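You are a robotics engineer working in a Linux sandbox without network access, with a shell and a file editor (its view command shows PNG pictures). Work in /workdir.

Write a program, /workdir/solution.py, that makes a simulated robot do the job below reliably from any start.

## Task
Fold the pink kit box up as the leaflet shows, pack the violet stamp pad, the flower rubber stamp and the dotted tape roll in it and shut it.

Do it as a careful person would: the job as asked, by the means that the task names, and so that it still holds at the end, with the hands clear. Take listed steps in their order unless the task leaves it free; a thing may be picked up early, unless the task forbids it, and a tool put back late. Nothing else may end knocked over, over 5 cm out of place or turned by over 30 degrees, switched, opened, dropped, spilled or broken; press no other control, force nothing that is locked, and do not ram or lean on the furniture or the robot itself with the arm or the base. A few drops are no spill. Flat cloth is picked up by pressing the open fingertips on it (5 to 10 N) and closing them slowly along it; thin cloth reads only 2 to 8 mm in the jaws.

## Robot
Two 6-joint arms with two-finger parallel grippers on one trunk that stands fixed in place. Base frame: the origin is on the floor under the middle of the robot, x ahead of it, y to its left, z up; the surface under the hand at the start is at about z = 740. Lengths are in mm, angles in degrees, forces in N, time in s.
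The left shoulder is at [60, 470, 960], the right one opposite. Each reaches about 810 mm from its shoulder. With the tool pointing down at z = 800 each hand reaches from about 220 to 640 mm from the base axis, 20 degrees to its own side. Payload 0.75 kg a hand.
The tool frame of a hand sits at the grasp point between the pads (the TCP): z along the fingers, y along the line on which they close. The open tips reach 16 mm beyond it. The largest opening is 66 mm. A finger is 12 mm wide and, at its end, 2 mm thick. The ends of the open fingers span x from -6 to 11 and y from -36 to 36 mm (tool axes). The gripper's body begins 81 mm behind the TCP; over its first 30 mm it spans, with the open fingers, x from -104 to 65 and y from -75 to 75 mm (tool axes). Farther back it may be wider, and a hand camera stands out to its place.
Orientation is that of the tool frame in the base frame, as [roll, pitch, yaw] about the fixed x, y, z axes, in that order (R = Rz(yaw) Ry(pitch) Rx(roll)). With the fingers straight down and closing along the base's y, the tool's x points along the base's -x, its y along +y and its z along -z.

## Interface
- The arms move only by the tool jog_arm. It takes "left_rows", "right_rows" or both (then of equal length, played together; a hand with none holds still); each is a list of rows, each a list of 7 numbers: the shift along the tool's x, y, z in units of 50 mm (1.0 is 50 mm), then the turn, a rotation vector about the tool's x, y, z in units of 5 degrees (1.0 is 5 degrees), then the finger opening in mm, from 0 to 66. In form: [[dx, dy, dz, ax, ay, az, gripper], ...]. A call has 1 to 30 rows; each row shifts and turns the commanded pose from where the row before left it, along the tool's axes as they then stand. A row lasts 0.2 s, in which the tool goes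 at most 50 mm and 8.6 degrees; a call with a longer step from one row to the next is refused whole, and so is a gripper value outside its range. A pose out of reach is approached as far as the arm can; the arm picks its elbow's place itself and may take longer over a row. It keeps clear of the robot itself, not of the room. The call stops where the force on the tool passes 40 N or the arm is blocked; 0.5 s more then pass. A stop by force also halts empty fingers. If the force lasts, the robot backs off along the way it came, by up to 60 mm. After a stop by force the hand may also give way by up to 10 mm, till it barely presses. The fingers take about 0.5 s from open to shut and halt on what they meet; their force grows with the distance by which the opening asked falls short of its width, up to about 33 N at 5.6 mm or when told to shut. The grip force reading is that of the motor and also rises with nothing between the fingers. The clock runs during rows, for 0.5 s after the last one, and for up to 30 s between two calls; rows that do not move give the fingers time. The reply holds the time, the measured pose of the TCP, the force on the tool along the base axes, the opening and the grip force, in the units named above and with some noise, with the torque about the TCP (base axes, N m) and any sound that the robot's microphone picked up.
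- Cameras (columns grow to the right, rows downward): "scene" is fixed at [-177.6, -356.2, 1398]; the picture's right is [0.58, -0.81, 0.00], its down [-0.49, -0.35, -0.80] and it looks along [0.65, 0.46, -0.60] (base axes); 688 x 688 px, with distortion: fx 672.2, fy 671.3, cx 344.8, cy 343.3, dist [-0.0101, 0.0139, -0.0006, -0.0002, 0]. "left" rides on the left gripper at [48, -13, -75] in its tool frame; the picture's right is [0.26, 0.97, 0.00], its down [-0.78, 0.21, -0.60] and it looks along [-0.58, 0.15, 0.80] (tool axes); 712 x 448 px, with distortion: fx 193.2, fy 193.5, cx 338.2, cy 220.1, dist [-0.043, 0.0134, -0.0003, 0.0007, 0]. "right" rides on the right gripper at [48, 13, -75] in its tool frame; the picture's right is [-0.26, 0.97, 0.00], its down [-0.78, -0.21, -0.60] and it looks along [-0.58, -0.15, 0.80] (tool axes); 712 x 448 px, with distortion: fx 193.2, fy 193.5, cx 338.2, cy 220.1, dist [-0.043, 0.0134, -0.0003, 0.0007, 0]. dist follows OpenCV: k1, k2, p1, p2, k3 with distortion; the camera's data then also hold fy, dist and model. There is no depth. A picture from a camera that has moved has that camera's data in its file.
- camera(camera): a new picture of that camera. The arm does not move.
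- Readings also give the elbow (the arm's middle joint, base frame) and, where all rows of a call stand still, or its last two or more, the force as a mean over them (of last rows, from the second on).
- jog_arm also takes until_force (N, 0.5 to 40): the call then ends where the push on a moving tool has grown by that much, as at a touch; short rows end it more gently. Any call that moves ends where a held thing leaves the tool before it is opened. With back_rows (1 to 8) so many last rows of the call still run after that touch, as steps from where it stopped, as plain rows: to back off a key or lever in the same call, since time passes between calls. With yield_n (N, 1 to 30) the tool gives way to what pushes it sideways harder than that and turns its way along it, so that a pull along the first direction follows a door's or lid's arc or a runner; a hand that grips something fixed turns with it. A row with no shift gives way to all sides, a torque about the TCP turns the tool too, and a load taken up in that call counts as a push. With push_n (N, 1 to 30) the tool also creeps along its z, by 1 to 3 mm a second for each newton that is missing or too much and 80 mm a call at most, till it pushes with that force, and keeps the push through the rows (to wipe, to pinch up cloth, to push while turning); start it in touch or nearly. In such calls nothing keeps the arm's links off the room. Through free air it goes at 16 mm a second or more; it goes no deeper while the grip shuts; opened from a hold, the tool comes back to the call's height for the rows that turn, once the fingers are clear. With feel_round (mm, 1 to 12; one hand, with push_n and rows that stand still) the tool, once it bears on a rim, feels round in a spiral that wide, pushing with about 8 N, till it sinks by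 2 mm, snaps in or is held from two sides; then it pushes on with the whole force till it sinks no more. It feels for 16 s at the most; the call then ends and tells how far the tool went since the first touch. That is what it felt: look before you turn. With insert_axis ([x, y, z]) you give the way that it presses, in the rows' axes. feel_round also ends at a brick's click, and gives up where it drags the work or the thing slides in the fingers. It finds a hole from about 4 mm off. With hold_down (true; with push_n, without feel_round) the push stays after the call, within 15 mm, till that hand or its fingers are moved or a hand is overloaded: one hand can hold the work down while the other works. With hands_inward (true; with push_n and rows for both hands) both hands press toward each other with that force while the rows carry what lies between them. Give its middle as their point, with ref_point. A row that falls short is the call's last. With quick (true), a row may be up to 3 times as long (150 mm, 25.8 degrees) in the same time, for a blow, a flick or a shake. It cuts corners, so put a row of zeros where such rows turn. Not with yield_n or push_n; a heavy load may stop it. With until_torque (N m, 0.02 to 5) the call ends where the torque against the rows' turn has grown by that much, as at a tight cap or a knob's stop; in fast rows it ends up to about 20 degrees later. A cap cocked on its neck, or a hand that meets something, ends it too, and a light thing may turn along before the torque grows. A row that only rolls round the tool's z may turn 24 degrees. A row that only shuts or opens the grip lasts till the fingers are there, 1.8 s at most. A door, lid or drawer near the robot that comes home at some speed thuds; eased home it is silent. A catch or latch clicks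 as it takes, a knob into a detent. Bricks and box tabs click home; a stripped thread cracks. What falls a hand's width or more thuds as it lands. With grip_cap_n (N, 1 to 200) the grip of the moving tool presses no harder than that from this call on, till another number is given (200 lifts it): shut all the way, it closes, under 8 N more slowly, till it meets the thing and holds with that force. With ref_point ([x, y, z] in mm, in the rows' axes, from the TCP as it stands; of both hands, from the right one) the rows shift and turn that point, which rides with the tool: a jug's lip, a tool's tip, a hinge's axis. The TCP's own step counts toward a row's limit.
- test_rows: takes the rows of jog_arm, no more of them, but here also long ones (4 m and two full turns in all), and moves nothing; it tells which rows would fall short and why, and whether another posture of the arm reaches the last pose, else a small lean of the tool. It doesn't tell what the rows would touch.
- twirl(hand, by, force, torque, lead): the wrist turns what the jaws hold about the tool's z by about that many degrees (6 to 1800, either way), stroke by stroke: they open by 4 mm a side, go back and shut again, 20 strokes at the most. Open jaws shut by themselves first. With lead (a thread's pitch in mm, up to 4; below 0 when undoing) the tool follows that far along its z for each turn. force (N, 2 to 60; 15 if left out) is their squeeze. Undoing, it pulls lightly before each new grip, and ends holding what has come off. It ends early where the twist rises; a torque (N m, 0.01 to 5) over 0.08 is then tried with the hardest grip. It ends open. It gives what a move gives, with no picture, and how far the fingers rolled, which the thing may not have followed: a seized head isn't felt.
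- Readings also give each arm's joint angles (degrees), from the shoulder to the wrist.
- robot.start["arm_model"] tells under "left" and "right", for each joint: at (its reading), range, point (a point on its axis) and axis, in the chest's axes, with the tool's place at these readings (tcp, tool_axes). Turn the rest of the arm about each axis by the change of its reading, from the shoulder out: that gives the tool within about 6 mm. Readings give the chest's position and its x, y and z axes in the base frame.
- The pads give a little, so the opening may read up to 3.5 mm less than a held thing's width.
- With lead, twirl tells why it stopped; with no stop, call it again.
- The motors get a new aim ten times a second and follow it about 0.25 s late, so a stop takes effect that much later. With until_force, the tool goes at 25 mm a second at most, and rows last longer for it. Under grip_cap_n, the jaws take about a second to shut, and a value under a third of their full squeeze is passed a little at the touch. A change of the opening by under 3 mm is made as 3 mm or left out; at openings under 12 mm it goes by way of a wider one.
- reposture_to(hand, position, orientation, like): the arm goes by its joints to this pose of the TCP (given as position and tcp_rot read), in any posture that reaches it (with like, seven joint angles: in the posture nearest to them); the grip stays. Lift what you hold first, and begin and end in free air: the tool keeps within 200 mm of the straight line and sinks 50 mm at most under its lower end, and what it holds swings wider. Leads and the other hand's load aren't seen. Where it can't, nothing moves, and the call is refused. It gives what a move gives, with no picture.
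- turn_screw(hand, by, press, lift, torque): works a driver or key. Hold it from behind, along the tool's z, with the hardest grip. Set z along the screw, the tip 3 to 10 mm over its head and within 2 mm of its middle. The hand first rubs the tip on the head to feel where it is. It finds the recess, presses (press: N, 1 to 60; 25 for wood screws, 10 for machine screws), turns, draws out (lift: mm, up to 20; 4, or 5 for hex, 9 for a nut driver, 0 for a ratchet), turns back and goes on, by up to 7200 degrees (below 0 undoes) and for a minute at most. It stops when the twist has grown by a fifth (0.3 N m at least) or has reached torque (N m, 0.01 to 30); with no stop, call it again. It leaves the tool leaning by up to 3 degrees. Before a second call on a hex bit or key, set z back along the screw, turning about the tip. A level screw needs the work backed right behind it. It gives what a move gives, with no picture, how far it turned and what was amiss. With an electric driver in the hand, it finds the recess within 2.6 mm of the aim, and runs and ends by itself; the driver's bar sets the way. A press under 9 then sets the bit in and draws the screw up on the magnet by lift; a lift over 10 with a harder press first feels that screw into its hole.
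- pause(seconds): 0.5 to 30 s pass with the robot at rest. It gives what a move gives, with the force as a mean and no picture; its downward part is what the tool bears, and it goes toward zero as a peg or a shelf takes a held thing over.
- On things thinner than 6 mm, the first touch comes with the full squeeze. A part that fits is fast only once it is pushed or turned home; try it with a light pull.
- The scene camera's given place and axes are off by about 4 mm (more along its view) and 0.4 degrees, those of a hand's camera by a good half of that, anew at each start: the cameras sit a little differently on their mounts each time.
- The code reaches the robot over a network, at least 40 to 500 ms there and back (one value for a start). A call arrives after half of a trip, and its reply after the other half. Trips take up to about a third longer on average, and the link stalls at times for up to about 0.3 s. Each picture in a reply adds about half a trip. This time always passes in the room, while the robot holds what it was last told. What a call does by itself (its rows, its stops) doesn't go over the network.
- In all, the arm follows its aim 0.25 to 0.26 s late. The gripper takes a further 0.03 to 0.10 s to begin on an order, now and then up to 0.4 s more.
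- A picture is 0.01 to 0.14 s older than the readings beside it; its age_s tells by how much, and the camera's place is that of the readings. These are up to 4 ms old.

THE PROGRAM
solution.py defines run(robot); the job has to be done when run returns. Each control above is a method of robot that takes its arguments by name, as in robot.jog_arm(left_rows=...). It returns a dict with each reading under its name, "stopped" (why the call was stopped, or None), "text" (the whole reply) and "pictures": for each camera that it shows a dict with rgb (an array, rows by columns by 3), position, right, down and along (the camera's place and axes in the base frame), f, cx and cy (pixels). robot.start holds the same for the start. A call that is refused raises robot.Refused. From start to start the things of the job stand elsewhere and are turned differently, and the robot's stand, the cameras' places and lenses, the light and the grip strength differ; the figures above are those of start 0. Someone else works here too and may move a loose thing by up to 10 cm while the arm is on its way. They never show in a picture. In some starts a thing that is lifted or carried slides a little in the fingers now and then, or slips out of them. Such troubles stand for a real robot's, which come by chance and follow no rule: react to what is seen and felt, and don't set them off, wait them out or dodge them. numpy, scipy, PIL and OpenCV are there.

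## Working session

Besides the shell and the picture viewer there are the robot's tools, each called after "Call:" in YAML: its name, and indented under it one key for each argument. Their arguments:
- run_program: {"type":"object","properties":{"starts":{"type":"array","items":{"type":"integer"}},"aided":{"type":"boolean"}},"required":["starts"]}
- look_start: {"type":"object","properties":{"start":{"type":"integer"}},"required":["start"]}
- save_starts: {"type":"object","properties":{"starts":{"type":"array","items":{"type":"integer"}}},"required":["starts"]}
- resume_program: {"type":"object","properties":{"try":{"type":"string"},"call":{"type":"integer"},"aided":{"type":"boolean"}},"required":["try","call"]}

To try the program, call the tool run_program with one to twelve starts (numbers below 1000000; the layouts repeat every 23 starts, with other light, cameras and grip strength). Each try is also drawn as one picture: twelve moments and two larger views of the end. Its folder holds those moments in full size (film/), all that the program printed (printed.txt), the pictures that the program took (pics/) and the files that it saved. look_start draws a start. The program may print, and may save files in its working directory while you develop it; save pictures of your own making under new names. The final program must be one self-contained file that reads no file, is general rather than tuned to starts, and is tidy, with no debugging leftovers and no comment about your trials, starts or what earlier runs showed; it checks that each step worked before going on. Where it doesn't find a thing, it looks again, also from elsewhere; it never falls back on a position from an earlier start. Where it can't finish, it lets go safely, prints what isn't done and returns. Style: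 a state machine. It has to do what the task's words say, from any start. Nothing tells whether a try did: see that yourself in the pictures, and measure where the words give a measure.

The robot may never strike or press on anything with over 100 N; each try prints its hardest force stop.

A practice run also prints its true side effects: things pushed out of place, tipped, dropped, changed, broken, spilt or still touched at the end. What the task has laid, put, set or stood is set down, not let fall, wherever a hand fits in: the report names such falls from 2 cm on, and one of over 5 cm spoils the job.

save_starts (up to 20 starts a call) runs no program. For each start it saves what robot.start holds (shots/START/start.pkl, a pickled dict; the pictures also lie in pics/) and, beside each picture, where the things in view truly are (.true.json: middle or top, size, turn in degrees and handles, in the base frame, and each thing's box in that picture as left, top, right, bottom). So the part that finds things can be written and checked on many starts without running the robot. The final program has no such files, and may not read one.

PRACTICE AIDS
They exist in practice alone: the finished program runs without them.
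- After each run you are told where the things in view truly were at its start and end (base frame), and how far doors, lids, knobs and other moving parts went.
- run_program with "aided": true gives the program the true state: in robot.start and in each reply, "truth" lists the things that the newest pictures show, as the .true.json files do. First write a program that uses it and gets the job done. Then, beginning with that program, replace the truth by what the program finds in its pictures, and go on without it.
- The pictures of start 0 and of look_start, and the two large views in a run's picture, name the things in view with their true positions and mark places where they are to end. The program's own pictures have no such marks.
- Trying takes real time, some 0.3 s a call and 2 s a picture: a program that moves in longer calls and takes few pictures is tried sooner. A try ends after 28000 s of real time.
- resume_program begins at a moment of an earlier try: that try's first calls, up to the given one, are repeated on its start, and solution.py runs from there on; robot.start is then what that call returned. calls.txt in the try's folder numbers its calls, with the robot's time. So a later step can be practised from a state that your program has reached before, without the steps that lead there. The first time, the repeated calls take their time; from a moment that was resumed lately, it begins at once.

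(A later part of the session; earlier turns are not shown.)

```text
truly, at the start (base frame, mm): pink kit box middle [409.0, 91.0, 741.0], turned 4.0 degrees; violet stamp pad middle [439.0, -271.0, 748.0], turned -97.0 degrees; pink kit box inside top [409.0, 93.0, 743.0], turned 4.0 degrees; flower rubber stamp middle [359.0, -169.0, 749.0], turned -69.0 degrees; dotted tape roll middle [459.0, -158.0, 749.0], turned 148.0 degrees; pink kit box left side middle [293.0, 83.0, 741.0], turned to 0.0 degrees (shut 90.0, open 0.0); pink kit box left front ear middle [301.0, -14.0, 741.0], turned to -0.0 degrees (shut 90.0, open 0.0); pink kit box left back ear middle [286.0, 178.0, 741.0], turned to 0.0 degrees (shut 90.0, open 0.0); pink kit box inner wall middle [420.0, -60.0, 741.0], turned to -0.0 degrees (shut 90.0, open 0.0); pink kit box wall top middle [418.0, -33.0, 741.0], turned to -0.0 degrees (shut 90.0, open 0.0); pink kit box front wall middle [416.0, -5.0, 741.0], turned to -0.0 degrees (shut 90.0, open 0.0); pink kit box back wall middle [402.0, 187.0, 741.0], turned to -0.0 degrees (shut 90.0, open 0.0); pink kit box left lid wing middle [290.0, 273.0, 741.0], turned to 0.0 degrees (shut 90.0, open 0.0); pink kit box lid middle [395.0, 278.0, 741.0], turned to -0.0 degrees (shut 90.0, open 0.0); pink kit box right side middle [525.0, 100.0, 741.0], turned to 0.0 degrees (shut 90.0, open 0.0); pink kit box right front ear middle [532.0, 3.0, 741.0], turned to -0.0 degrees (shut 90.0, open 0.0)
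truly, at the end (base frame, mm): pink kit box middle [394.0, -106.0, 741.0], turned -3.0 degrees; violet stamp pad middle [393.0, -102.0, 751.0], turned -93.0 degrees; pink kit box inside top [394.0, -105.0, 743.0], turned -3.0 degrees; dotted tape roll middle [446.0, -108.0, 752.0], turned 146.0 degrees; red swatch pad middle [295.0, 580.0, 752.0], turned -90.0 degrees; spine bar middle [351.0, 580.0, 751.0], turned -90.0 degrees; pink kit box wall top middle [391.0, -175.0, 791.0], turned to 80.8 degrees (shut 90.0, open 0.0); purple swatch pad middle [419.0, 580.0, 752.0], turned -90.0 degrees; pink kit box left front ear middle [329.0, -172.0, 766.0], turned to 89.6 degrees (shut 90.0, open 0.0); slatted paper rest middle [410.0, 580.0, 744.0], turned -90.0 degrees; pink kit box front wall middle [391.0, -178.0, 766.0], turned to 89.5 degrees (shut 90.0, open 0.0); pink kit box inner wall middle [391.0, -171.0, 767.0], turned to 98.3 degrees (shut 90.0, open 0.0); pink kit box lid flap middle [392.0, -166.0, 768.0], turned to 86.1 degrees (shut 90.0, open 0.0); orange swatch pad middle [497.0, 580.0, 752.0], turned -90.0 degrees; spacing quad middle [243.0, -679.0, 749.0], turned -90.0 degrees; pink kit box left side middle [303.0, -102.0, 766.0], turned to 89.7 degrees (shut 90.0, open 0.0)
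truly, parts that move: pink kit box left side turns from 90 (shut) to 0 (open) degrees: 0 at the start, 0 to 137.1 on the way, 89.7 at the end; pink kit box left front ear turns from 90 (shut) to 0 (open) degrees: -0 at the start, -5.2 to 147.2 on the way, 89.6 at the end; pink kit box left back ear turns from 90 (shut) to 0 (open) degrees: 0 at the start, -5.2 to 146.7 on the way, 89.4 at the end; pink kit box inner wall turns from 90 (shut) to 0 (open) degrees: -0 at the start, -0 to 108.8 on the way, 98.3 at the end; pink kit box wall top turns from 90 (shut) to 0 (open) degrees: -0 at the start, -0.1 to 96.8 on the way, 80.8 at the end; pink kit box front wall turns from 90 (shut) to 0 (open) degrees: -0 at the start, -0.1 to 90.6 on the way, 89.5 at the end; pink kit box back wall turns from 90 (shut) to 0 (open) degrees: -0 at the start, -0.7 to 90.5 on the way, 87.5 at the end; pink kit box left lid wing turns from 90 (shut) to 0 (open) degrees: 0 at the start, -0.1 to 149.6 on the way, 89.4 at the end
The box is folded, packed and shut.

start 121: the program ran to its end; ended at 2150 s after 856 calls; force stops 0; side effects: none; picture: runs/077_start121/film.png
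truly, at the start (base frame, mm): pink kit box middle [419.0, 54.0, 741.0], turned 22.0 degrees; violet stamp pad middle [342.0, -351.0, 748.0], turned -14.0 degrees; pink kit box inside top [418.0, 56.0, 743.0], turned 22.0 degrees; flower rubber stamp middle [475.0, -371.0, 749.0], turned 63.0 degrees; dotted tape roll middle [421.0, -194.0, 749.0], turned 96.0 degrees; pink kit box left side middle [311.0, 11.0, 741.0], turned to 0.0 degrees (shut 90.0, open 0.0); pink kit box left back ear middle [275.0, 100.0, 741.0], turned to 0.0 degrees (shut 90.0, open 0.0); pink kit box back wall middle [383.0, 143.0, 741.0], turned to -0.0 degrees (shut 90.0, open 0.0); pink kit box left front ear middle [347.0, -80.0, 741.0], turned to -0.0 degrees (shut 90.0, open 0.0); pink kit box front wall middle [455.0, -35.0, 741.0], turned to -0.0 degrees (shut 90.0, open 0.0); pink kit box left lid wing middle [250.0, 191.0, 741.0], turned to 0.0 degrees (shut 90.0, open 0.0); pink kit box wall top middle [465.0, -61.0, 741.0], turned to -0.0 degrees (shut 90.0, open 0.0); pink kit box lid middle [349.0, 228.0, 741.0], turned to -0.0 degrees (shut 90.0, open 0.0); pink kit box right side middle [526.0, 97.0, 741.0], turned to 0.0 degrees (shut 90.0, open 0.0); pink kit box inner wall middle [475.0, -87.0, 741.0], turned to -0.0 degrees (shut 90.0, open 0.0); pink kit box right back ear middle [491.0, 186.0, 741.0], turned to 0.0 degrees (shut 90.0, open 0.0)
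truly, at the end (base frame, mm): pink kit box middle [394.0, -114.0, 741.0], turned -1.0 degrees; violet stamp pad middle [396.0, -107.0, 751.0], turned -90.0 degrees; pink kit box inside top [394.0, -113.0, 743.0], turned -1.0 degrees; flower rubber stamp middle [342.0, -116.0, 752.0], turned 90.0 degrees; dotted tape roll middle [447.0, -112.0, 752.0], turned 124.0 degrees; red swatch pad middle [295.0, 530.0, 752.0], turned -90.0 degrees; spine bar middle [351.0, 530.0, 751.0], turned -90.0 degrees; purple swatch pad middle [419.0, 530.0, 752.0], turned -90.0 degrees; slatted paper rest middle [410.0, 530.0, 744.0], turned -90.0 degrees; pink kit box left front ear middle [331.0, -182.0, 766.0], turned to 89.6 degrees (shut 90.0, open 0.0); pink kit box wall top middle [394.0, -183.0, 791.0], turned to 80.3 degrees (shut 90.0, open 0.0); pink kit box front wall middle [394.0, -186.0, 766.0], turned to 89.5 degrees (shut 90.0, open 0.0); pink kit box inner wall middle [394.0, -179.0, 768.0], turned to 98.8 degrees (shut 90.0, open 0.0); pink kit box lid flap middle [394.0, -175.0, 764.0], turned to 84.5 degrees (shut 90.0, open 0.0); orange swatch pad middle [497.0, 530.0, 752.0], turned -90.0 degrees; pink kit box left side middle [303.0, -114.0, 766.0], turned to 89.7 degrees (shut 90.0, open 0.0)
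truly, parts that move: pink kit box left side turns from 90 (shut) to 0 (open) degrees: 0 at the start, 0 to 137.4 on the way, 89.7 at the end; pink kit box left back ear turns from 90 (shut) to 0 (open) degrees: 0 at the start, -5.8 to 147.2 on the way, 89.4 at the end; pink kit box back wall turns from 90 (shut) to 0 (open) degrees: -0 at the start, -0.8 to 90.5 on the way, 87.6 at the end; pink kit box left front ear turns from 90 (shut) to 0 (open) degrees: -0 at the start, -5.9 to 146.8 on the way, 89.6 at the end; pink kit box front wall turns from 90 (shut) to 0 (open) degrees: -0 at the start, -0.1 to 90.8 on the way, 89.5 at the end; pink kit box left lid wing turns from 90 (shut) to 0 (open) degrees: 0 at the start, -0.4 to 149.4 on the way, 89 at the end; pink kit box wall top turns from 90 (shut) to 0 (open) degrees: -0 at the start, -0.1 to 96.6 on the way, 80.3 at the end; pink kit box lid turns from 90 (shut) to 0 (open) degrees: -0 at the start, -4.5 to 95.2 on the way, 95.2 at the end
pack the items: the tape roll is not in the fingers
shut the lid: the lid is blocked
The box is folded, packed and shut.

start 122: the program ran to its end; ended at 2157 s after 810 calls; force stops 0; side effects: none; picture: runs/077_start122/film.png
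truly, at the start (base frame, mm): pink kit box middle [388.0, 61.0, 741.0], turned -24.0 degrees; violet stamp pad middle [584.0, -258.0, 748.0], turned 163.0 degrees; pink kit box inside top [389.0, 62.0, 743.0], turned -24.0 degrees; flower rubber stamp middle [446.0, -246.0, 749.0], turned -15.0 degrees; dotted tape roll middle [315.0, -192.0, 749.0], turned -94.0 degrees; pink kit box left side middle [282.0, 107.0, 741.0], turned to 0.0 degrees (shut 90.0, open 0.0); pink kit box left front ear middle [243.0, 18.0, 741.0], turned to -0.0 degrees (shut 90.0, open 0.0); pink kit box front wall middle [350.0, -28.0, 741.0], turned to -0.0 degrees (shut 90.0, open 0.0); pink kit box inner wall middle [328.0, -78.0, 741.0], turned to -0.0 degrees (shut 90.0, open 0.0); pink kit box wall top middle [339.0, -53.0, 741.0], turned to -0.0 degrees (shut 90.0, open 0.0); pink kit box left back ear middle [320.0, 195.0, 741.0], turned to 0.0 degrees (shut 90.0, open 0.0); pink kit box right front ear middle [456.0, -75.0, 741.0], turned to -0.0 degrees (shut 90.0, open 0.0); pink kit box back wall middle [427.0, 149.0, 741.0], turned to -0.0 degrees (shut 90.0, open 0.0); pink kit box right side middle [495.0, 14.0, 741.0], turned to 0.0 degrees (shut 90.0, open 0.0); pink kit box left lid wing middle [367.0, 277.0, 741.0], turned to 0.0 degrees (shut 90.0, open 0.0); pink kit box lid middle [463.0, 232.0, 741.0], turned to -0.0 degrees (shut 90.0, open 0.0)
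truly, at the end (base frame, mm): pink kit box middle [397.0, -107.0, 741.0], turned -1.0 degrees; violet stamp pad middle [395.0, -105.0, 751.0], turned 89.0 degrees; pink kit box inside top [397.0, -105.0, 743.0], turned -1.0 degrees; flower rubber stamp middle [344.0, -103.0, 752.0], turned -91.0 degrees; dotted tape roll middle [452.0, -106.0, 752.0], turned -96.0 degrees; red swatch pad middle [295.0, 580.0, 752.0], turned -90.0 degrees; spine bar middle [351.0, 580.0, 751.0], turned -90.0 degrees; pink kit box wall top middle [396.0, -175.0, 791.0], turned to 80.8 degrees (shut 90.0, open 0.0); pink kit box left front ear middle [333.0, -174.0, 766.0], turned to 89.6 degrees (shut 90.0, open 0.0); pink kit box front wall middle [396.0, -179.0, 766.0], turned to 89.5 degrees (shut 90.0, open 0.0); purple swatch pad middle [419.0, 580.0, 752.0], turned -90.0 degrees; pink kit box inner wall middle [396.0, -171.0, 767.0], turned to 98.3 degrees (shut 90.0, open 0.0); slatted paper rest middle [410.0, 580.0, 744.0], turned -90.0 degrees; pink kit box lid flap middle [396.0, -167.0, 766.0], turned to 85.6 degrees (shut 90.0, open 0.0); pink kit box left side middle [305.0, -105.0, 766.0], turned to 89.7 degrees (shut 90.0, open 0.0); spacing quad middle [243.0, -679.0, 749.0], turned -90.0 degrees
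truly, parts that move: pink kit box left side turns from 90 (shut) to 0 (open) degrees: 0 at the start, 0 to 135.9 on the way, 89.7 at the end; pink kit box left front ear turns from 90 (shut) to 0 (open) degrees: -0 at the start, -3 to 146.2 on the way, 89.6 at the end; pink kit box front wall turns from 90 (shut) to 0 (open) degrees: -0 at the start, -0.1 to 90.6 on the way, 89.5 at the end; pink kit box inner wall turns from 90 (shut) to 0 (open) degrees: -0 at the start, -0.8 to 108.5 on the way, 98.3 at the end; pink kit box wall top turns from 90 (shut) to 0 (open) degrees: -0 at the start, -0.1 to 98.6 on the way, 80.8 at the end; pink kit box left back ear turns from 90 (shut) to 0 (open) degrees: 0 at the start, -2.9 to 146.4 on the way, 89.4 at the end; pink kit box right front ear turns from 90 (shut) to 0 (open) degrees: -0 at the start, -10.1 to 129.4 on the way, 89.6 at the end; pink kit box back wall turns from 90 (shut) to 0 (open) degrees: -0 at the start, -0.8 to 90.5 on the way, 87.5 at the end
The box is folded, packed and shut.

start 123: the program ran to its end; ended at 2121 s after 773 calls; force stops 0; side effects: none; picture: runs/077_start123/film.png
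truly, at the start (base frame, mm): pink kit box middle [391.0, 147.0, 741.0], turned -25.0 degrees; violet stamp pad middle [390.0, -135.0, 748.0], turned -143.0 degrees; pink kit box inside top [392.0, 148.0, 743.0], turned -25.0 degrees; flower rubber stamp middle [498.0, -318.0, 749.0], turned -27.0 degrees; dotted tape roll middle [562.0, -237.0, 749.0], turned 20.0 degrees; pink kit box front wall middle [350.0, 60.0, 741.0], turned to -0.0 degrees (shut 90.0, open 0.0); pink kit box wall top middle [338.0, 35.0, 741.0], turned to -0.0 degrees (shut 90.0, open 0.0); pink kit box left front ear middle [244.0, 108.0, 741.0], turned to -0.0 degrees (shut 90.0, open 0.0); pink kit box left side middle [286.0, 197.0, 741.0], turned to 0.0 degrees (shut 90.0, open 0.0); pink kit box inner wall middle [326.0, 10.0, 741.0], turned to 0.0 degrees (shut 90.0, open 0.0); pink kit box back wall middle [432.0, 234.0, 741.0], turned to -0.0 degrees (shut 90.0, open 0.0); pink kit box right front ear middle [454.0, 9.0, 741.0], turned to -0.0 degrees (shut 90.0, open 0.0); pink kit box right side middle [496.0, 97.0, 741.0], turned to 0.0 degrees (shut 90.0, open 0.0); pink kit box left back ear middle [327.0, 283.0, 741.0], turned to 0.0 degrees (shut 90.0, open 0.0); pink kit box right back ear middle [537.0, 183.0, 741.0], turned to 0.0 degrees (shut 90.0, open 0.0); pink kit box lid middle [472.0, 316.0, 741.0], turned to 0.0 degrees (shut 90.0, open 0.0)
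truly, at the end (base frame, mm): pink kit box middle [397.0, -110.0, 741.0], turned -1.0 degrees; violet stamp pad middle [395.0, -105.0, 751.0], turned -91.0 degrees; pink kit box inside top [397.0, -109.0, 743.0], turned -1.0 degrees; flower rubber stamp middle [342.0, -108.0, 752.0], turned -91.0 degrees; red swatch pad middle [295.0, 580.0, 752.0], turned -90.0 degrees; spine bar middle [351.0, 580.0, 751.0], turned -90.0 degrees; pink kit box wall top middle [396.0, -179.0, 791.0], turned to 80.5 degrees (shut 90.0, open 0.0); pink kit box left front ear middle [334.0, -178.0, 766.0], turned to 89.6 degrees (shut 90.0, open 0.0); purple swatch pad middle [419.0, 580.0, 752.0], turned -90.0 degrees; pink kit box front wall middle [396.0, -182.0, 766.0], turned to 89.5 degrees (shut 90.0, open 0.0); slatted paper rest middle [410.0, 580.0, 744.0], turned -90.0 degrees; pink kit box inner wall middle [396.0, -175.0, 768.0], turned to 98.5 degrees (shut 90.0, open 0.0); pink kit box lid flap middle [396.0, -170.0, 764.0], turned to 84.6 degrees (shut 90.0, open 0.0); spacing quad middle [243.0, -679.0, 749.0], turned -90.0 degrees; pink kit box left side middle [306.0, -109.0, 766.0], turned to 89.7 degrees (shut 90.0, open 0.0); orange swatch pad middle [497.0, 580.0, 752.0], turned -90.0 degrees
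truly, parts that move: pink kit box front wall turns from 90 (shut) to 0 (open) degrees: -0 at the start, -0.1 to 90.5 on the way, 89.5 at the end; pink kit box wall top turns from 90 (shut) to 0 (open) degrees: -0 at the start, -0.1 to 98.3 on the way, 80.5 at the end; pink kit box left front ear turns from 90 (shut) to 0 (open) degrees: -0 at the start, -1.9 to 146.7 on the way, 89.6 at the end; pink kit box left side turns from 90 (shut) to 0 (open) degrees: 0 at the start, 0 to 135.3 on the way, 89.7 at the end; pink kit box inner wall turns from 90 (shut) to 0 (open) degrees: 0 at the start, 0 to 109.3 on the way, 98.5 at the end; pink kit box back wall turns from 90 (shut) to 0 (open) degrees: -0 at the start, -0.8 to 90.5 on the way, 87.6 at the end; pink kit box right front ear turns from 90 (shut) to 0 (open) degrees: -0 at the start, -21.3 to 128.8 on the way, 89.6 at the end; pink kit box right side turns from 90 (shut) to 0 (open) degrees: 0 at the start, 0 to 143.7 on the way, 89.7 at the end
The box is folded, packed and shut.
```

```bash
cd /workdir && ls runs | tail -15 && wc -l src/*.py solution.py && cmp solution.py tmp/solution_077.py && echo same && ls runs/077_start116 && cat runs/077_start116/printed.txt | head -60
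```

```text
076_start56
076_start58
076_start60
077_start112
077_start113
077_start114
077_start115
077_start116
077_start117
077_start118
077_start119
077_start120
077_start121
077_start122
077_start123
   261 src/1_geometry.py
   481 src/2_vision.py
   396 src/3_rig.py
   385 src/4_fold.py
   256 src/5_move.py
   259 src/6_job.py
   118 src/tail.py
  2038 solution.py
  4194 total
same
calls.txt
film
film.png
pics
printed.txt
solution.py
pack the items: the rubber stamp is not in the fingers
pack the items: there is no way to carry the rubber stamp
pack the items: there is no way to carry the rubber stamp
pack the items: there is no way to carry the rubber stamp
pack the items: there is no way to carry the rubber stamp
pack the items: there is no way to carry the rubber stamp
pack the items: there is no way to carry the rubber stamp
Not done: pack the items, shut the lid
```

```bash
cd /workdir && cat src/5_move.py
```

```text
# ---------------------------------------------------------------- moving the items

CARRY_GRIP = 14


def search_region(rig):
    return (distance_to(~rig.table.top) > 24) & (PLAN[..., 0] < 700) & (PLAN[..., 1] < 380)


def sight_item(rig, item, view, reach):
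    """Looks for the item within so many mm of where it was, and tells whether it is there."""
    region = search_region(rig)
    if item.place is not None:
        region = region & (norm(PLAN - item.place[:2], axis=-1) < reach)
    shaded = [app(T, RIMS[name]) for name, T in rig.tracker.poses().items()
              if T[2, 2] < .94 and ('lid' in lineage(name) or rig.angle('back wall') < 20)]
    share, place, size = item.find(view, rig.tracker.camera(view), rig.table, region, shaded)
    if share < .45 and place is not None:
        region = region & (norm(PLAN - place[:2], axis=-1) > 70)
        second = item.find(view, rig.tracker.camera(view), rig.table, region, shaded)
        share, place, size = second if second[0] > share + .1 else (share, place, size)
    if share > .3:
        item.place, item.size = place, size
    return share > .3


def find_items(rig, items):
    """Looks over the table, from one place after another, until each of the items has been seen."""
    spots = [item.place[:2] for item in items if item.place is not None][:1]
    spots += [(470, -220), (340, -220), (560, -200), rig.tracker.box()[:2, 3], (320, 60), (520, 60), (420, 250)]
    for x, y in spots:
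        view = look_down(rig, 'right' if y < 100 else 'left', np.array([x, y, TABLE]), [0, 1, 0], 300)
        items = [item for item in items if not sight_item(rig, item, view, 2000)]
        if not items:
            return
    raise Trouble(f'the {items[0].name} is not to be found')


def to_neighbours(rig, item):
    """A plan of the distance to the other items."""
    return distance_to(on_plan([other.footprint() for other in rig.items
                                if other is not item and other.place is not None]))


def plan_carry(rig, item, goal, yaws, height):
    """The hand, grasp and path that take the item to the goal (a place) at one of the yaws."""
    poses, room, (length, width, _) = rig.tracker.poses(), to_neighbours(rig, item), item.size
    turns = range(0, 360, 30 if item.is_round and length == width else 90 if length == width else 180)
    opening = min(width + 18, 66)

    def carry(hand, twist, tilt, yaw):
        start = item.pose() @ pose(Rz(rad(twist)))
        R = Ry(rad(tilt)) @ fingers_down([0, 1])
        tip = lowest_tip(R, opening)
        grasp = at(R, [(R @ (tip - [2.5, 0, TIP - 7]))[0], 0, 3 + floor_under(rig, item.place)], tip)
        end = flat_pose(goal[0], goal[1], yaw, TABLE + floor_under(rig, goal) - floor_under(rig, item.place))
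        return [T @ grasp for T in (start, up(start, height), up(end, height), end)]

    def rating(hand, *option):
        pick, lifted, over, put = carry(hand, *option)
        tips = [app(T, [(x, y * (w / 2 + 6), 0) for x in (-7, 12) for y in (-1, 1)])
                for T, w in ((pick, opening), (put, width + 10))]
        mark = min(plan_value(room, np.concatenate(tips)[:, :2]).min() / 10 - .4, 1.06)
        swung = deg(norm(turn_of(pick[:3, :3].T @ put[:3, :3])))
        way = [between(lifted, over, t) for t in (0, .25, .5, .75, 1)]
        path = [(T, opening, poses) for T in (pick, *way)] + [(put, width + 10, poses)]
        return min(mark, rate(rig, hand, path, fingers_clear=True)) if swung < 130 else -9
    hand, *option = choose(product(HANDS, turns, (0, -15, 15, -30, 30), yaws), rating,
                           lambda hand, twist, tilt, yaw: abs(tilt) / 100 + .15 * (hand == 'left'),
                           'carry the ' + item.name)
    return hand, opening, carry(hand, *option)


def floor_under(rig, place):
    return 2 * HALF * bool(plan_value(np.float32(on_plan(outlines(rig.tracker.poses()))), [place[:2]])[0] > .5)


def move_item(rig, item, goal, yaws, height):
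    """Picks the item up, carries it the given height over the table and sets it down at the goal."""
    hand, opening, (pick, lifted, over, put) = plan_carry(rig, item, goal, yaws, height)
    for _ in range(4):
        looked_with, place = hand, item.place
        travel(rig, hand, pick @ pose(p=[-25, 0, -70]), 66)
        if not sight_item(rig, item, rig.snap(hand), 130):
            raise Trouble(f'the {item.name} is not where it was')
        hand, opening, (pick, lifted, over, put) = plan_carry(rig, item, goal, yaws, height)
        if hand == looked_with and norm(item.place[:2] - place[:2]) < 20:
            break
    else:
        raise Trouble(f'the {item.name} is not seen clearly')
    if deg(norm(turn_of(rig.aim(hand)[:3, :3].T @ pick[:3, :3]))) > 40:
        travel(rig, hand, up(pick, 60), 66)
    rig.go(hand, up(pick, item.size[2] + 8), grip=opening, free=True)
    rig.go(hand, pick, step=6)
    if rig.miss(hand)[2] > 6:
        raise Trouble(f'a finger came down on the {item.name}')
    rig.jaws(hand, 0, rows=7, cap=CARRY_GRIP)
    item.set_down = False

    def holds():
        return -7 < rig.opening(hand) - item.size[1] < 4

    def release(T):
        rig.go(hand, up(T, -1.5), step=4)
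        rig.jaws(hand, item.size[1] + 11)
        rig.go(hand, up(T, 10), up(T, 60))
    try:
        for T, step in (lifted, 10), (over, 18), (up(put, 14), 10):
            if not holds():
                raise Trouble(f'the {item.name} is not in the fingers')
            rig.go(hand, T, step=step, free=T is over)
        rig.settle(hand, 1)
    except Trouble:
        if holds():
            rig.go(hand, up(rig.aim(hand), lifted[2, 3] - rig.aim(hand)[2, 3]), lifted, up(pick, 14))
            release(pick)
        raise
    item.place, item.set_down = np.array([*goal[:2], yaw_of(put @ inv(pick) @ item.pose())]), holds()
    release(put)


def is_packed(rig, item):
    """Whether the item was set down in the box, clear of where the wings, the flap and the other items go."""
    corners = app(inv(rig.tracker.box()), item.footprint())
    x, y = corners[:, 0], corners[:, 1]
    in_slot = abs(x.mean() - item.slot[0]) < 9 and np.abs(x).max() < 84
    return item.set_down and in_slot and -54 < y.min() and y.max() < 62


# ---------------------------------------------------------------- moving the blank

MIDDLE = np.array([0, 58., 0])      # of the flat blank
# where the base lies for the work on each part, how far off it may be along x and y, and how much of the card on
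# the robot's side of its middle has to have the table under it
STATIONS = {'right side': (390, 110, 12, 25, 40), 'left side': (404, 110, 10, 30, 88),
            'back ears': (395, 110, 20, 25, 50), 'front': (390, -70, 14, 28, 100), 'lid': (397, -73, 13, 24, 76)}
DRAG_SPOTS = [('lid', 0, 150), ('inner wall', 0, -150), ('base', 0, 0), ('lid', 0, 220), ('front wall', 0, -95),
              *[(panel, x * way, y) for way in (-1, 1)
                for panel, x, y in (('lid', 70, 150), ('lid', 70, 220), ('front wall', 70, -95))],
              ('right side', 118, 0), ('left side', -118, 0)]


def station(rig, part):
    """The box's pose for the work on a part: square to the robot, and far enough on the table not to tip."""
    x, y, _, _, borne = STATIONS[part]
    return flat_pose(max(x, rig.table.edge + borne + 7), y, 0, TABLE + HALF)


def slid(A, B, t):
    """The pose part of the way from A to B, turning about the blank's middle."""
    return at(between(A, B, t)[:3, :3], app(A, MIDDLE) * (1 - t) + app(B, MIDDLE) * t, MIDDLE)


def trail(rig, poses):
    """The cells of the plan that the card passes over on its way through the poses."""
    shapes = outlines(panel_poses(np.eye(4), rig.tracker.angles()))
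    way = [slid(A, B, t) for A, B in zip(poses, poses[1:]) for t in np.linspace(0, 1, 5)]
    return on_plan([app(T, points) for T in way for points in shapes])


def route(rig, goal):
    """The poses by which the box goes to the goal; a long turn is made in stages, where there is room."""
    box = rig.tracker.box()
    yaw = yaw_of(box)
    if abs(yaw) < 48:
        return [box, goal]
    others = rig.table.taken | ~rig.table.top & (PLAN[..., 0] > rig.table.edge + 100)
    others = distance_to(others & (to_neighbours(rig, None) > 25)) < 12

    def staged(x, y, whole):
        yaws = np.linspace(whole, 0, int(abs(whole) / 40) + 2)[:-1]
        return [box, *[at(Rz(rad(a)), [x, y, box[2, 3]], MIDDLE) for a in yaws], goal]
    options = product(np.arange(rig.table.edge + 70, 470, 25), range(-60, 181, 40), (yaw, yaw - 360 * np.sign(yaw)))
    way = staged(*min(options, key=lambda o: (trail(rig, staged(*o)) & others).sum() + abs(o[2]) / 10
                      + abs(o[0] - 400) / 4 + norm(app(box, MIDDLE)[:2] - o[:2]) / 10))
    return way if norm(way[1][:3, 3] - box[:3, 3]) > 30 else [box] + way[2:]


def clear_the_way(rig, poses):
    """Sets aside the items that the card or the hands would meet from here until the front wall is up."""
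    front = station(rig, 'front')
    busy = trail(rig, poses + [station(rig, 'left side')][:int(rig.angle('left side') < 45)])
    if rig.angle('front wall') < 20:
        lane = [(-95, 100), (-95, -190), (-30, -200), (-30, -330), (30, -330), (30, -200), (95, -190), (95, 100)]
        busy |= on_plan([app(front, np.c_[lane, np.zeros(8)])])
    room = distance_to(busy)
    for _ in range(6):
        due = [item for item in rig.items if plan_value(room, item.footprint()[:, :2]).min() < 14]
        if not due:
            return
        item = due[0]
        blocked = (rig.table.taken & (to_neighbours(rig, None) > 25)) | ~rig.table.top
        spare = np.min([room - 18, to_neighbours(rig, item) - 28, distance_to(blocked) - 16], 0) - item.radius()
        score = np.minimum(spare, 8) * 25 - norm(PLAN - [front[0, 3] + 130, -310], axis=-1)
        score -= 5 * np.maximum(norm(PLAN - shoulder('right')[:2], axis=-1) - 580, 0)
        goal = PLAN[np.unravel_index(score.argmax(), score.shape)]
        rig.table.taken &= distance_to(on_plan([item.footprint()])) > 25
        move_item(rig, item, goal, range(0, 360, 45), 45 if rig.angle('left side') < 10 else 70)
        find_items(rig, [item])
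    raise Trouble('there is no room for the items')


def drag(rig, goal):
    """Slides the box to the goal with a fingertip of each hand pressed on it."""
    box, tip, force = rig.tracker.box(), np.array([11, 0, TIP]), 8
    spots = [(x, y, HALF) for panel, x, y in DRAG_SPOTS if all(abs(rig.angle(n)) < 6 for n in lineage(panel))]

    def fingertip(hand, place):
        tilt = np.clip((norm((place - shoulder(hand))[:2]) - 480) / 5.5, 8, 42)
        return pointing(bearing(hand, place), tilt), place, tip

    def rating(*pair):
        ends = np.array([app(T, pair) for T in (box, slid(box, goal, .5), goal)])
        marks = [rate(rig, hand, [(at(*fingertip(hand, p)), 8, None) for p in ends[:, i]])
                 for i, hand in enumerate(HANDS)]
        return min(*marks, (ends[:, 0, 1] - ends[:, 1, 1]).min() / 60 - 2, (ends[..., 0].min() - rig.table.edge) / 30)
    pair = choose(product(spots, spots), rating,
                  lambda a, b: (spots.index(a) + spots.index(b)) / 100, 'slide the box')
    for hand, spot in zip(HANDS, pair):
        travel(rig, hand, up(at(*fingertip(hand, app(rig.tracker.box(), spot))), 30), 8)
        rig.see(hand, 2)
        touch(rig, hand, *fingertip(hand, app(rig.tracker.box(), spot)), force)
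    box = rig.tracker.box()
    tracks, rows = {}, int(norm(app(goal, pair) - app(box, pair), axis=1).max() / 8) + 3
    for hand in HANDS:
        spot = app(inv(box) @ rig.aim(hand), tip)
        way = [app(slid(box, goal, t), spot) for t in np.linspace(0, 1, rows)]
        tracks[hand] = [(rig.joints(hand, at(*fingertip(hand, b))), 8, force * (DOWN + .35 * unit(b - a)))
                        for a, b in zip(way, way[1:])]
    rig.play(tracks)
    rig.tracker.place(goal)
    rig.tracker.loosen(6)
    for hand in HANDS:
        unhold(rig, hand)


def bring_to(rig, part):
    """Brings the box to the station for a part, unless it is near enough."""
    goal, (*slack, borne) = station(rig, part), STATIONS[part][2:]
    for attempt in range(20):
        box = rig.tracker.box()
        off = goal[:3, 3] - box[:3, 3]
        if (np.abs(off[:2]) < slack).all() and abs(yaw_of(box)) < 5 and box[0, 3] - borne > rig.table.edge:
            return
        way = route(rig, goal)
        if not attempt and rig.angle('front wall') < 20:
            find_items(rig, rig.items)
            clear_the_way(rig, way)
        if len(way) == 2:           # the card slips a little under the fingertips, so go past the goal
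            way[1] = flat_pose(*(goal[:2, 3] + .13 * off[:2]), -.1 * yaw_of(box), box[2, 3])
        drag(rig, way[1])
        park(rig, 'right')
        inspect(rig, 'left', [MIDDLE[:2]], 1, 330)
    raise Trouble('the box does not come to its place')
```

View /workdir/runs/077_start116/film.png

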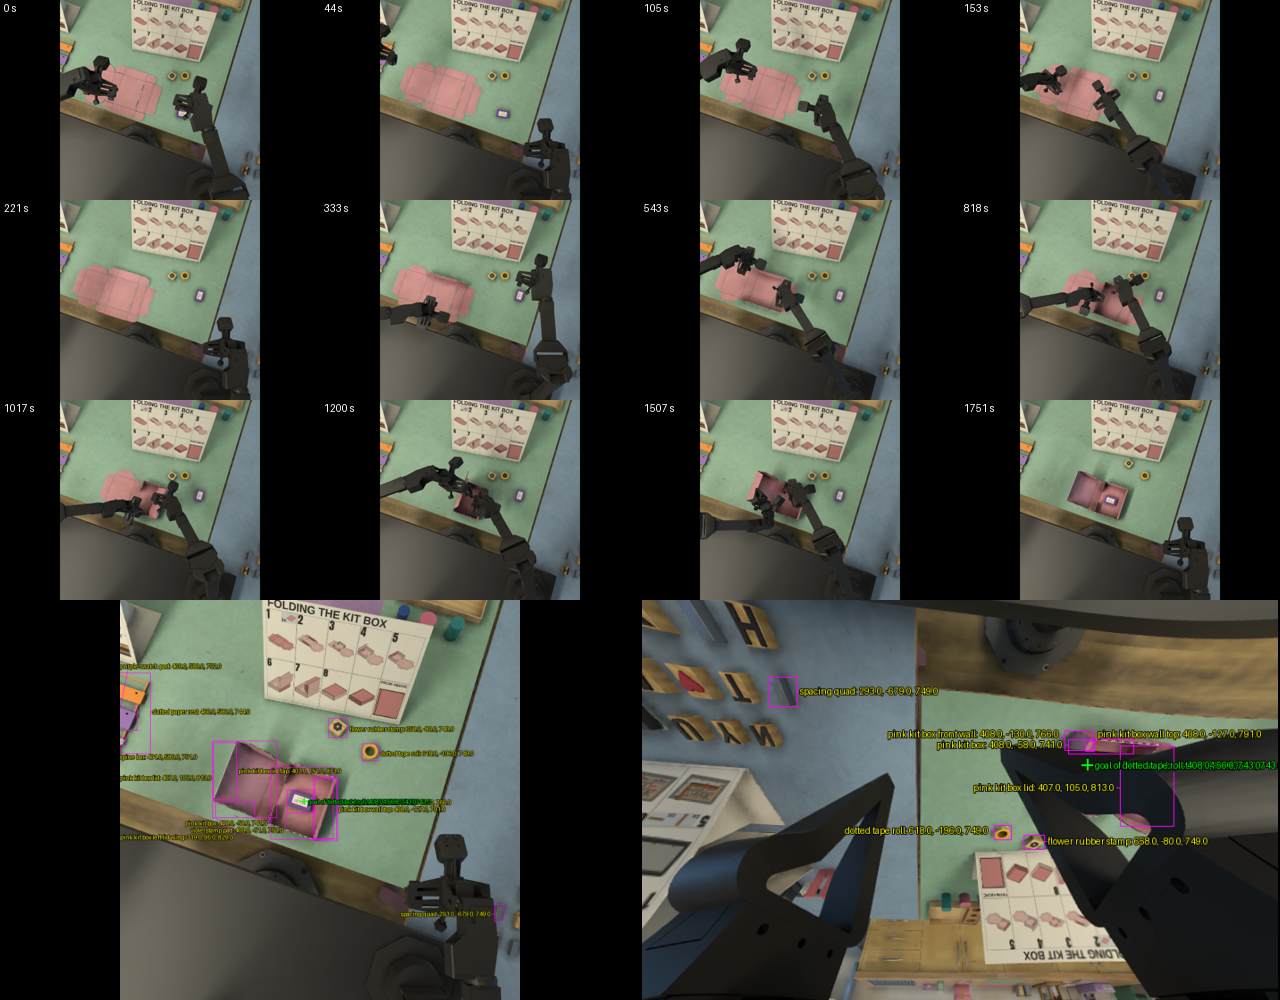

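```bash
cd /workdir && cat src/6_job.py; tail -60 runs/077_start116/calls.txt | cut -c1-200; ls runs/077_start116/pics | tail -30
```

```text
# ---------------------------------------------------------------- the states of the job

# For each side wall: the spots that it is seen from, how it is pried (inset, place along the crease, side) and swept
# (place, lean, tilt, side), the angles that it is taken to at first and at most, its least and wanted set, and where
# the box is held.
SIDES = {
    'right side': dict(seen=[(0, 0), (125, 0)], pry=(11, 45, 1), sweep=(45, 5, 10, -1), tops=(140, 143), sets=(81, 84),
                       held=[('base', x, y) for x in (-30, 0) for y in (-50, -25)]),
    'left side': dict(seen=[(0, 0), (-125, 0)], pry=(11, -45, -1), sweep=(-45, 10, 0, -1), tops=(134, 141),
                      sets=(77, 81), held=[('base', x, y) for x in (30, 0) for y in (-50, -25)]),
}
# For the wings and the flap: the spot that each is seen from, its grips, and its angles and sets as above.
LID_PARTS = {
    'left wing': dict(seen=(-70, 150), grips=list(product([-221], (-90, -98, -82), (-68, -76))),
                      tops=(151, 159), sets=(85, 91)),
    'right wing': dict(seen=(70, 150), grips=list(product([221], (90, 98, 82), (68, 76))),
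                       tops=(151, 159), sets=(85, 91)),
    'flap': dict(seen=(0, 170), grips=list(product([13], (10, -5), (45, 50, 55, 60))),
                 tops=(118, 128), sets=(62, 73)),
}
CALIBRATION = [((340, 110, 940), 50, 0, 0), ((400, 30, 880), 60, 25, 50),
               ((330, 60, 870), 80, 20, -50), ((420, 100, 860), 30, 10, 0)]


def balance(rig, view):
    """Sets a camera's white balance so that the card has its known colour."""
    card = view.paint(rig.tracker.camera(view), outlines(rig.tracker.poses())) * (view.card > .5)
    pixels = view.rgb[card > 0]
    colour = np.median(pixels[pixels[:, 1] <= max(np.percentile(pixels[:, 1], 20), 225)], axis=0)
    rig.gains[view.hand] = rig.gains[view.hand] * CARD_COLOUR * colour.sum() / colour


def survey(rig):
    """Finds the blank, learns the arms' errors from it, and maps the table."""
    park(rig, *HANDS)
    views = []
    for hand, way in ('left', 1), ('right', -1):
        view = find_box(rig, hand, fingers=True)
        balance(rig, view)
        for (x, y, z), toward, tilt, roll in CALIBRATION:
            middle = np.clip(app(rig.tracker.box(), MIDDLE)[1] - 90, 0, 70)
            travel(rig, hand, pose(pointing(-toward * way, tilt, roll * way), [x, y * way + middle, z]), 66)
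            if not rig.tracker.update(rig.snap(hand), fingers=True):
                find_box(rig, hand, fingers=True)
        for x, y in (300, 170), (500, 170), (430, 340):
            views.append(look_down(rig, hand, np.array([x, y * way, TABLE]), [0, 1, 0], 320))
            rig.tracker.update(views[-1])
        park(rig, hand)
    inspect(rig, 'left', [MIDDLE[:2]], 1, 330)
    rig.table = Table(rig.tracker, views)


def fold_side(rig, name):
    """Folds a side wall up until it stays at its angle."""
    way, top = SIDES[name], None
    (first, most), (least, wanted) = way['tops'], way['sets']
    for attempt in range(8):
        inspect(rig, 'left', way['seen'], 0, 220, {name: (0, 105)})
        angle = rig.angle(name)
        if angle >= least or top == most and angle > least - 7:
            return
        bring_to(rig, name)
        if angle < (20 if top else 9):
            pry(rig, 'left', attempt, name, *way['pry'])
            top = None
        else:
            top = min(top + (wanted - angle) / KEEPS, most) if top and angle > 60 else first
            sweep(rig, 'left', name, *way['sweep'], top, way['held'])
    raise Trouble(f'the {name} does not stay up')


def fold_ear(rig, name, wanted):
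    """Turns an ear inward until it stays at about the wanted angle."""
    hand, side, part, panel = ('left', -1, 'back ears', 'front wall') if 'back' in name else (
        'right', 1, 'front', 'back wall')
    for _ in range(3):
        inspect(rig, hand, [(0, -40 * side)], 0, 240, {name: (0, 90), PANELS[name][0]: (60, 96)})
        if rig.angle(name) > wanted - 12:
            return
        bring_to(rig, part)
        twist_ear(rig, hand, name, side, wanted / KEEPS, [(panel, x, 105 * side) for x in (0, -40, 40)])
    raise Trouble(f'the {name} does not stay in')


def fold_front(rig):
    """Raises the front wall and rolls the wall top and inner wall over the ears until the tabs click."""
    seen = [(0, -50), (0, -150)], 1, 240
    for attempt in range(10):
        if rig.clicks:
            rig.tracker.expect_all(LOCKED, 1)
        if rig.angle('front wall') > 20:
            inspect(rig, 'right', *seen, {'front wall': (0, 90), 'inner wall': (0, 100)})
        if rig.angle('front wall') > (70 if rig.clicks else 78):
            rig.tracker.expect_all(LOCKED, 1)
            inspect(rig, 'right', *seen)
            click_tabs(rig, 'right')
            if rig.clicks:
                return park(rig, 'right')
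            continue
        flat = rig.angle('front wall') <= 20
        if flat:
            rig.tracker.expect('inner wall', 0, .01)
            inspect(rig, 'right', *seen, {'wall top': (0, 30)})
        bring_to(rig, 'front')
        if flat and rig.angle('wall top') < 7:
            pry(rig, 'right', attempt, 'wall top', 7, 0, -1, top=35)
        else:
            roll_front(rig, 'right', ROLL if flat else reroll(*map(rig.angle, lineage('inner wall'))))
            lock_front(rig, 'right')
    raise Trouble('the tabs do not click')


def inspect_lid(rig):
    inspect(rig, 'left', [(0, 70)], 1, 330, {'back wall': (0, 90), 'lid': (-6, 6)})


def raise_back(rig):
    """Stands the back wall up with the lid on it. The flap is eased off the table so that a fingertip gets under."""
    missed = False
    for attempt in range(8):
        inspect_lid(rig)
        if rig.angle('back wall') > 33:
            return
        flat = rig.angle('back wall') + .7 * rig.angle('lid') < 5
        if flat:
            rig.tracker.expect_all({'back wall': 0, 'lid': 0}, .01)
            inspect(rig, 'left', [(0, 165), (0, 280)], 1, 220, {'flap': (0, 60)})
            bring_to(rig, 'lid')
        if flat and rig.angle('flap') < (20 if missed else 9):
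            pry(rig, 'left', attempt, 'flap', 18, 0, 1)
            missed = False
        else:
            sweep(rig, 'left', 'back wall', 0, 35, 0, 1, 100, FLOOR_SPOTS)
            missed = True
    raise Trouble('the back wall does not stay up')


def fold_lid_part(rig, name):
    """Folds a wing or the flap of the raised lid in until it stays at its angle."""
    way, top = LID_PARTS[name], None
    (first, most), (least, wanted) = way['tops'], way['sets']
    for _ in range(5):
        inspect_lid(rig)
        inspect(rig, 'left', [way['seen'], (0, 70)], 1, 330, {name: (-10, 105)})
        angle = rig.angle(name)
        if angle >= least or top == most and angle > least - 7:
            return
        top = min(top + (wanted - angle) / KEEPS, most) if top and angle > 50 else first
        twist_lid_part(rig, 'left', name, way['grips'], top)
    raise Trouble(f'the {name} does not stay in')


def pack(rig):
    """Puts the items in the box, side by side, and sees that each lies in its place, in doubt at a second look."""
    for _ in range(8):
        view = inspect(rig, 'right', [(0, -10)], 0, 250)
        due = [item for item in rig.items if not (sight_item(rig, item, view, 2000) and is_packed(rig, item))]
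        for item in sorted(due, key=lambda item: item.place is None or not floor_under(rig, item.place)):
            find_items(rig, [item])
            if not is_packed(rig, item):
                box, yaws = rig.tracker.box(), (90, 270) if item.size[0] > 50 or item.size[1] < 30 else (0, 180)
                move_item(rig, item, app(box, [*item.slot, 0]), [yaw_of(box) + yaw for yaw in yaws], 68)
                break
        else:
            return
    raise Trouble('the items do not lie in their places')


def lid_slope(rig):
    """Measures by how many degrees the lid stands open; when it is nearly shut, also from low at its sides."""
    inspect(rig, 'right', [(0, 40), (-110, 0)], 1, 300, {'lid': (0, 90), 'back wall': (24, 90)})
    if rig.angle('back wall') + rig.angle('lid') > 164:
        rig.tracker.expect('back wall', SHUT['back wall'], 1)
        inspect(rig, 'right', [(-160, 0), (150, 0)], 0, 180, {'lid': (72, 96)})
    return 180 - rig.angle('back wall') - rig.angle('lid')


def shut(rig):
    """Brings the lid over with its wings inside the side walls, tucks the flap in and presses the lid home."""
    for _ in range(3):
        slope = lid_slope(rig)
        if slope < 4.5:
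            return
        if slope > 16:
            steady(rig, 'right')
            back, lid = get_behind_lid(rig, 'left')
            push_lid(rig, 'left', (back, lid), (90, min(lid + 4, 49)), (90, 51))
            tuck(rig, 'right')
            push_lid(rig, 'left', (90, 77), (90, 90))
            rig.tracker.expect_all(SHUT, 2)
            press_lid(rig, 'left')
        else:
            rig.tracker.expect_all(SHUT, 2)
            hold(rig, 'right', [('lid', x, 228) for x in (0, -30)], [(rig.aim('left'), 66)], force=8)
            press_lid(rig, 'right')
    raise Trouble('the lid does not stay shut')


def let_go(rig):
    """Takes the load off both hands, frees the fingers and draws the hands back, the one that holds the box last."""
    for hand in sorted(HANDS, key=lambda hand: hand == rig.holder):
        for _ in range(3):
            try:
                T = rig.now(hand)
                if T[2, 3] < above_all(rig, hand, T)[2, 3]:
                    rig.go(hand, T)
                    if rig.opening(hand) > rig.arms[hand].grip + 1:
                        rig.jaws(hand, 24 if rig.opening(hand) < 5 else 66)
                    rig.go(hand, up(T @ pose(p=[0, 0, -20]), 10), step=8)
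                park(rig, hand)
                break
            except Trouble:
                continue


# state: what it does, with what; each leads to the next
STATES = {
    'survey': (survey,),
    'place the blank': (bring_to, 'right side'),
    'fold the right side': (fold_side, 'right side'),
    'fold the left side': (fold_side, 'left side'),
    'fold the right back ear': (fold_ear, 'right back ear', 88),
    'fold the left back ear': (fold_ear, 'left back ear', 88),
    'fold the right front ear': (fold_ear, 'right front ear', 77),
    'fold the left front ear': (fold_ear, 'left front ear', 88),
    'fold the front': (fold_front,),
    'raise the back wall': (raise_back,),
    'fold the left wing': (fold_lid_part, 'left wing'),
    'fold the right wing': (fold_lid_part, 'right wing'),
    'fold the flap': (fold_lid_part, 'flap'),
    'pack the items': (pack,),
    'shut the lid': (shut,),
}
TRIES = 7


def work(rig, state):
    """Runs the state machine from the given state on."""
    names, troubles = list(STATES) + ['done'], Counter()
    while state != 'done':
        action, *arguments = STATES[state]
        before = rig.tracker.x.copy(), rig.tracker.P.copy()
        try:
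            action(rig, *arguments)
            state = names[names.index(state) + 1]
        except (Trouble, rig.robot.Refused) as trouble:
            print(f'{state}: {trouble}')
            let_go(rig)
            rig.tracker.restore_arms(*before)       # pictures of a step that went wrong may have misled
            troubles[state] += 1
            if troubles[state] == TRIES:
                print('Not done:', ', '.join(names[names.index(state):-1]))
                return
    let_go(rig)
    print('The box is folded, packed and shut.')


def run(robot):
    work(Rig(robot), 'survey')
658 1627.8 s jog_arm
659 1629.1 s jog_arm
660 1629.2 s camera
661 1631.1 s jog_arm
662 1635.4 s jog_arm
663 1636.4 s jog_arm
664 1636.5 s camera
665 1637.7 s jog_arm
666 1639.3 s jog_arm
667 1644.0 s jog_arm
668 1649.2 s jog_arm
669 1650.6 s jog_arm
670 1650.8 s camera
671 1652.4 s jog_arm
672 1656.7 s jog_arm
673 1657.7 s jog_arm
674 1657.9 s camera
675 1659.1 s jog_arm
676 1660.8 s jog_arm
677 1665.4 s jog_arm
678 1670.7 s jog_arm
679 1671.9 s jog_arm
680 1672.1 s camera
681 1673.8 s jog_arm
682 1678.2 s jog_arm
683 1679.3 s jog_arm
684 1679.5 s camera
685 1680.7 s jog_arm
686 1682.3 s jog_arm
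687 1687.1 s jog_arm
688 1692.4 s jog_arm
689 1693.6 s jog_arm
690 1693.8 s camera
691 1695.7 s jog_arm
692 1700.0 s jog_arm
693 1701.0 s jog_arm
694 1701.2 s camera
695 1702.3 s jog_arm
696 1704.0 s jog_arm
697 1708.6 s jog_arm
698 1713.9 s jog_arm
699 1715.2 s jog_arm
700 1715.3 s camera
701 1717.0 s jog_arm
702 1721.3 s jog_arm
703 1722.3 s jog_arm
704 1722.5 s camera
705 1723.7 s jog_arm
706 1725.3 s jog_arm
707 1730.0 s jog_arm
708 1735.2 s jog_arm
709 1736.5 s jog_arm
710 1736.7 s camera
711 1738.4 s jog_arm
712 1742.6 s jog_arm
713 1743.7 s jog_arm
714 1743.8 s camera
715 1745.0 s jog_arm
716 1746.7 s jog_arm
717 1751.3 s jog_arm
702_right.json
702_right.png
705_right.json
705_right.png
708_right.json
708_right.png
718_right.json
718_right.png
722_right.json
722_right.png
728_right.json
728_right.png
732_right.json
732_right.png
738_right.json
738_right.png
743_right.json
743_right.png
749_right.json
749_right.png
753_right.json
753_right.png
759_right.json
759_right.png
763_right.json
763_right.png
769_right.json
769_right.png
773_right.json
773_right.png
```

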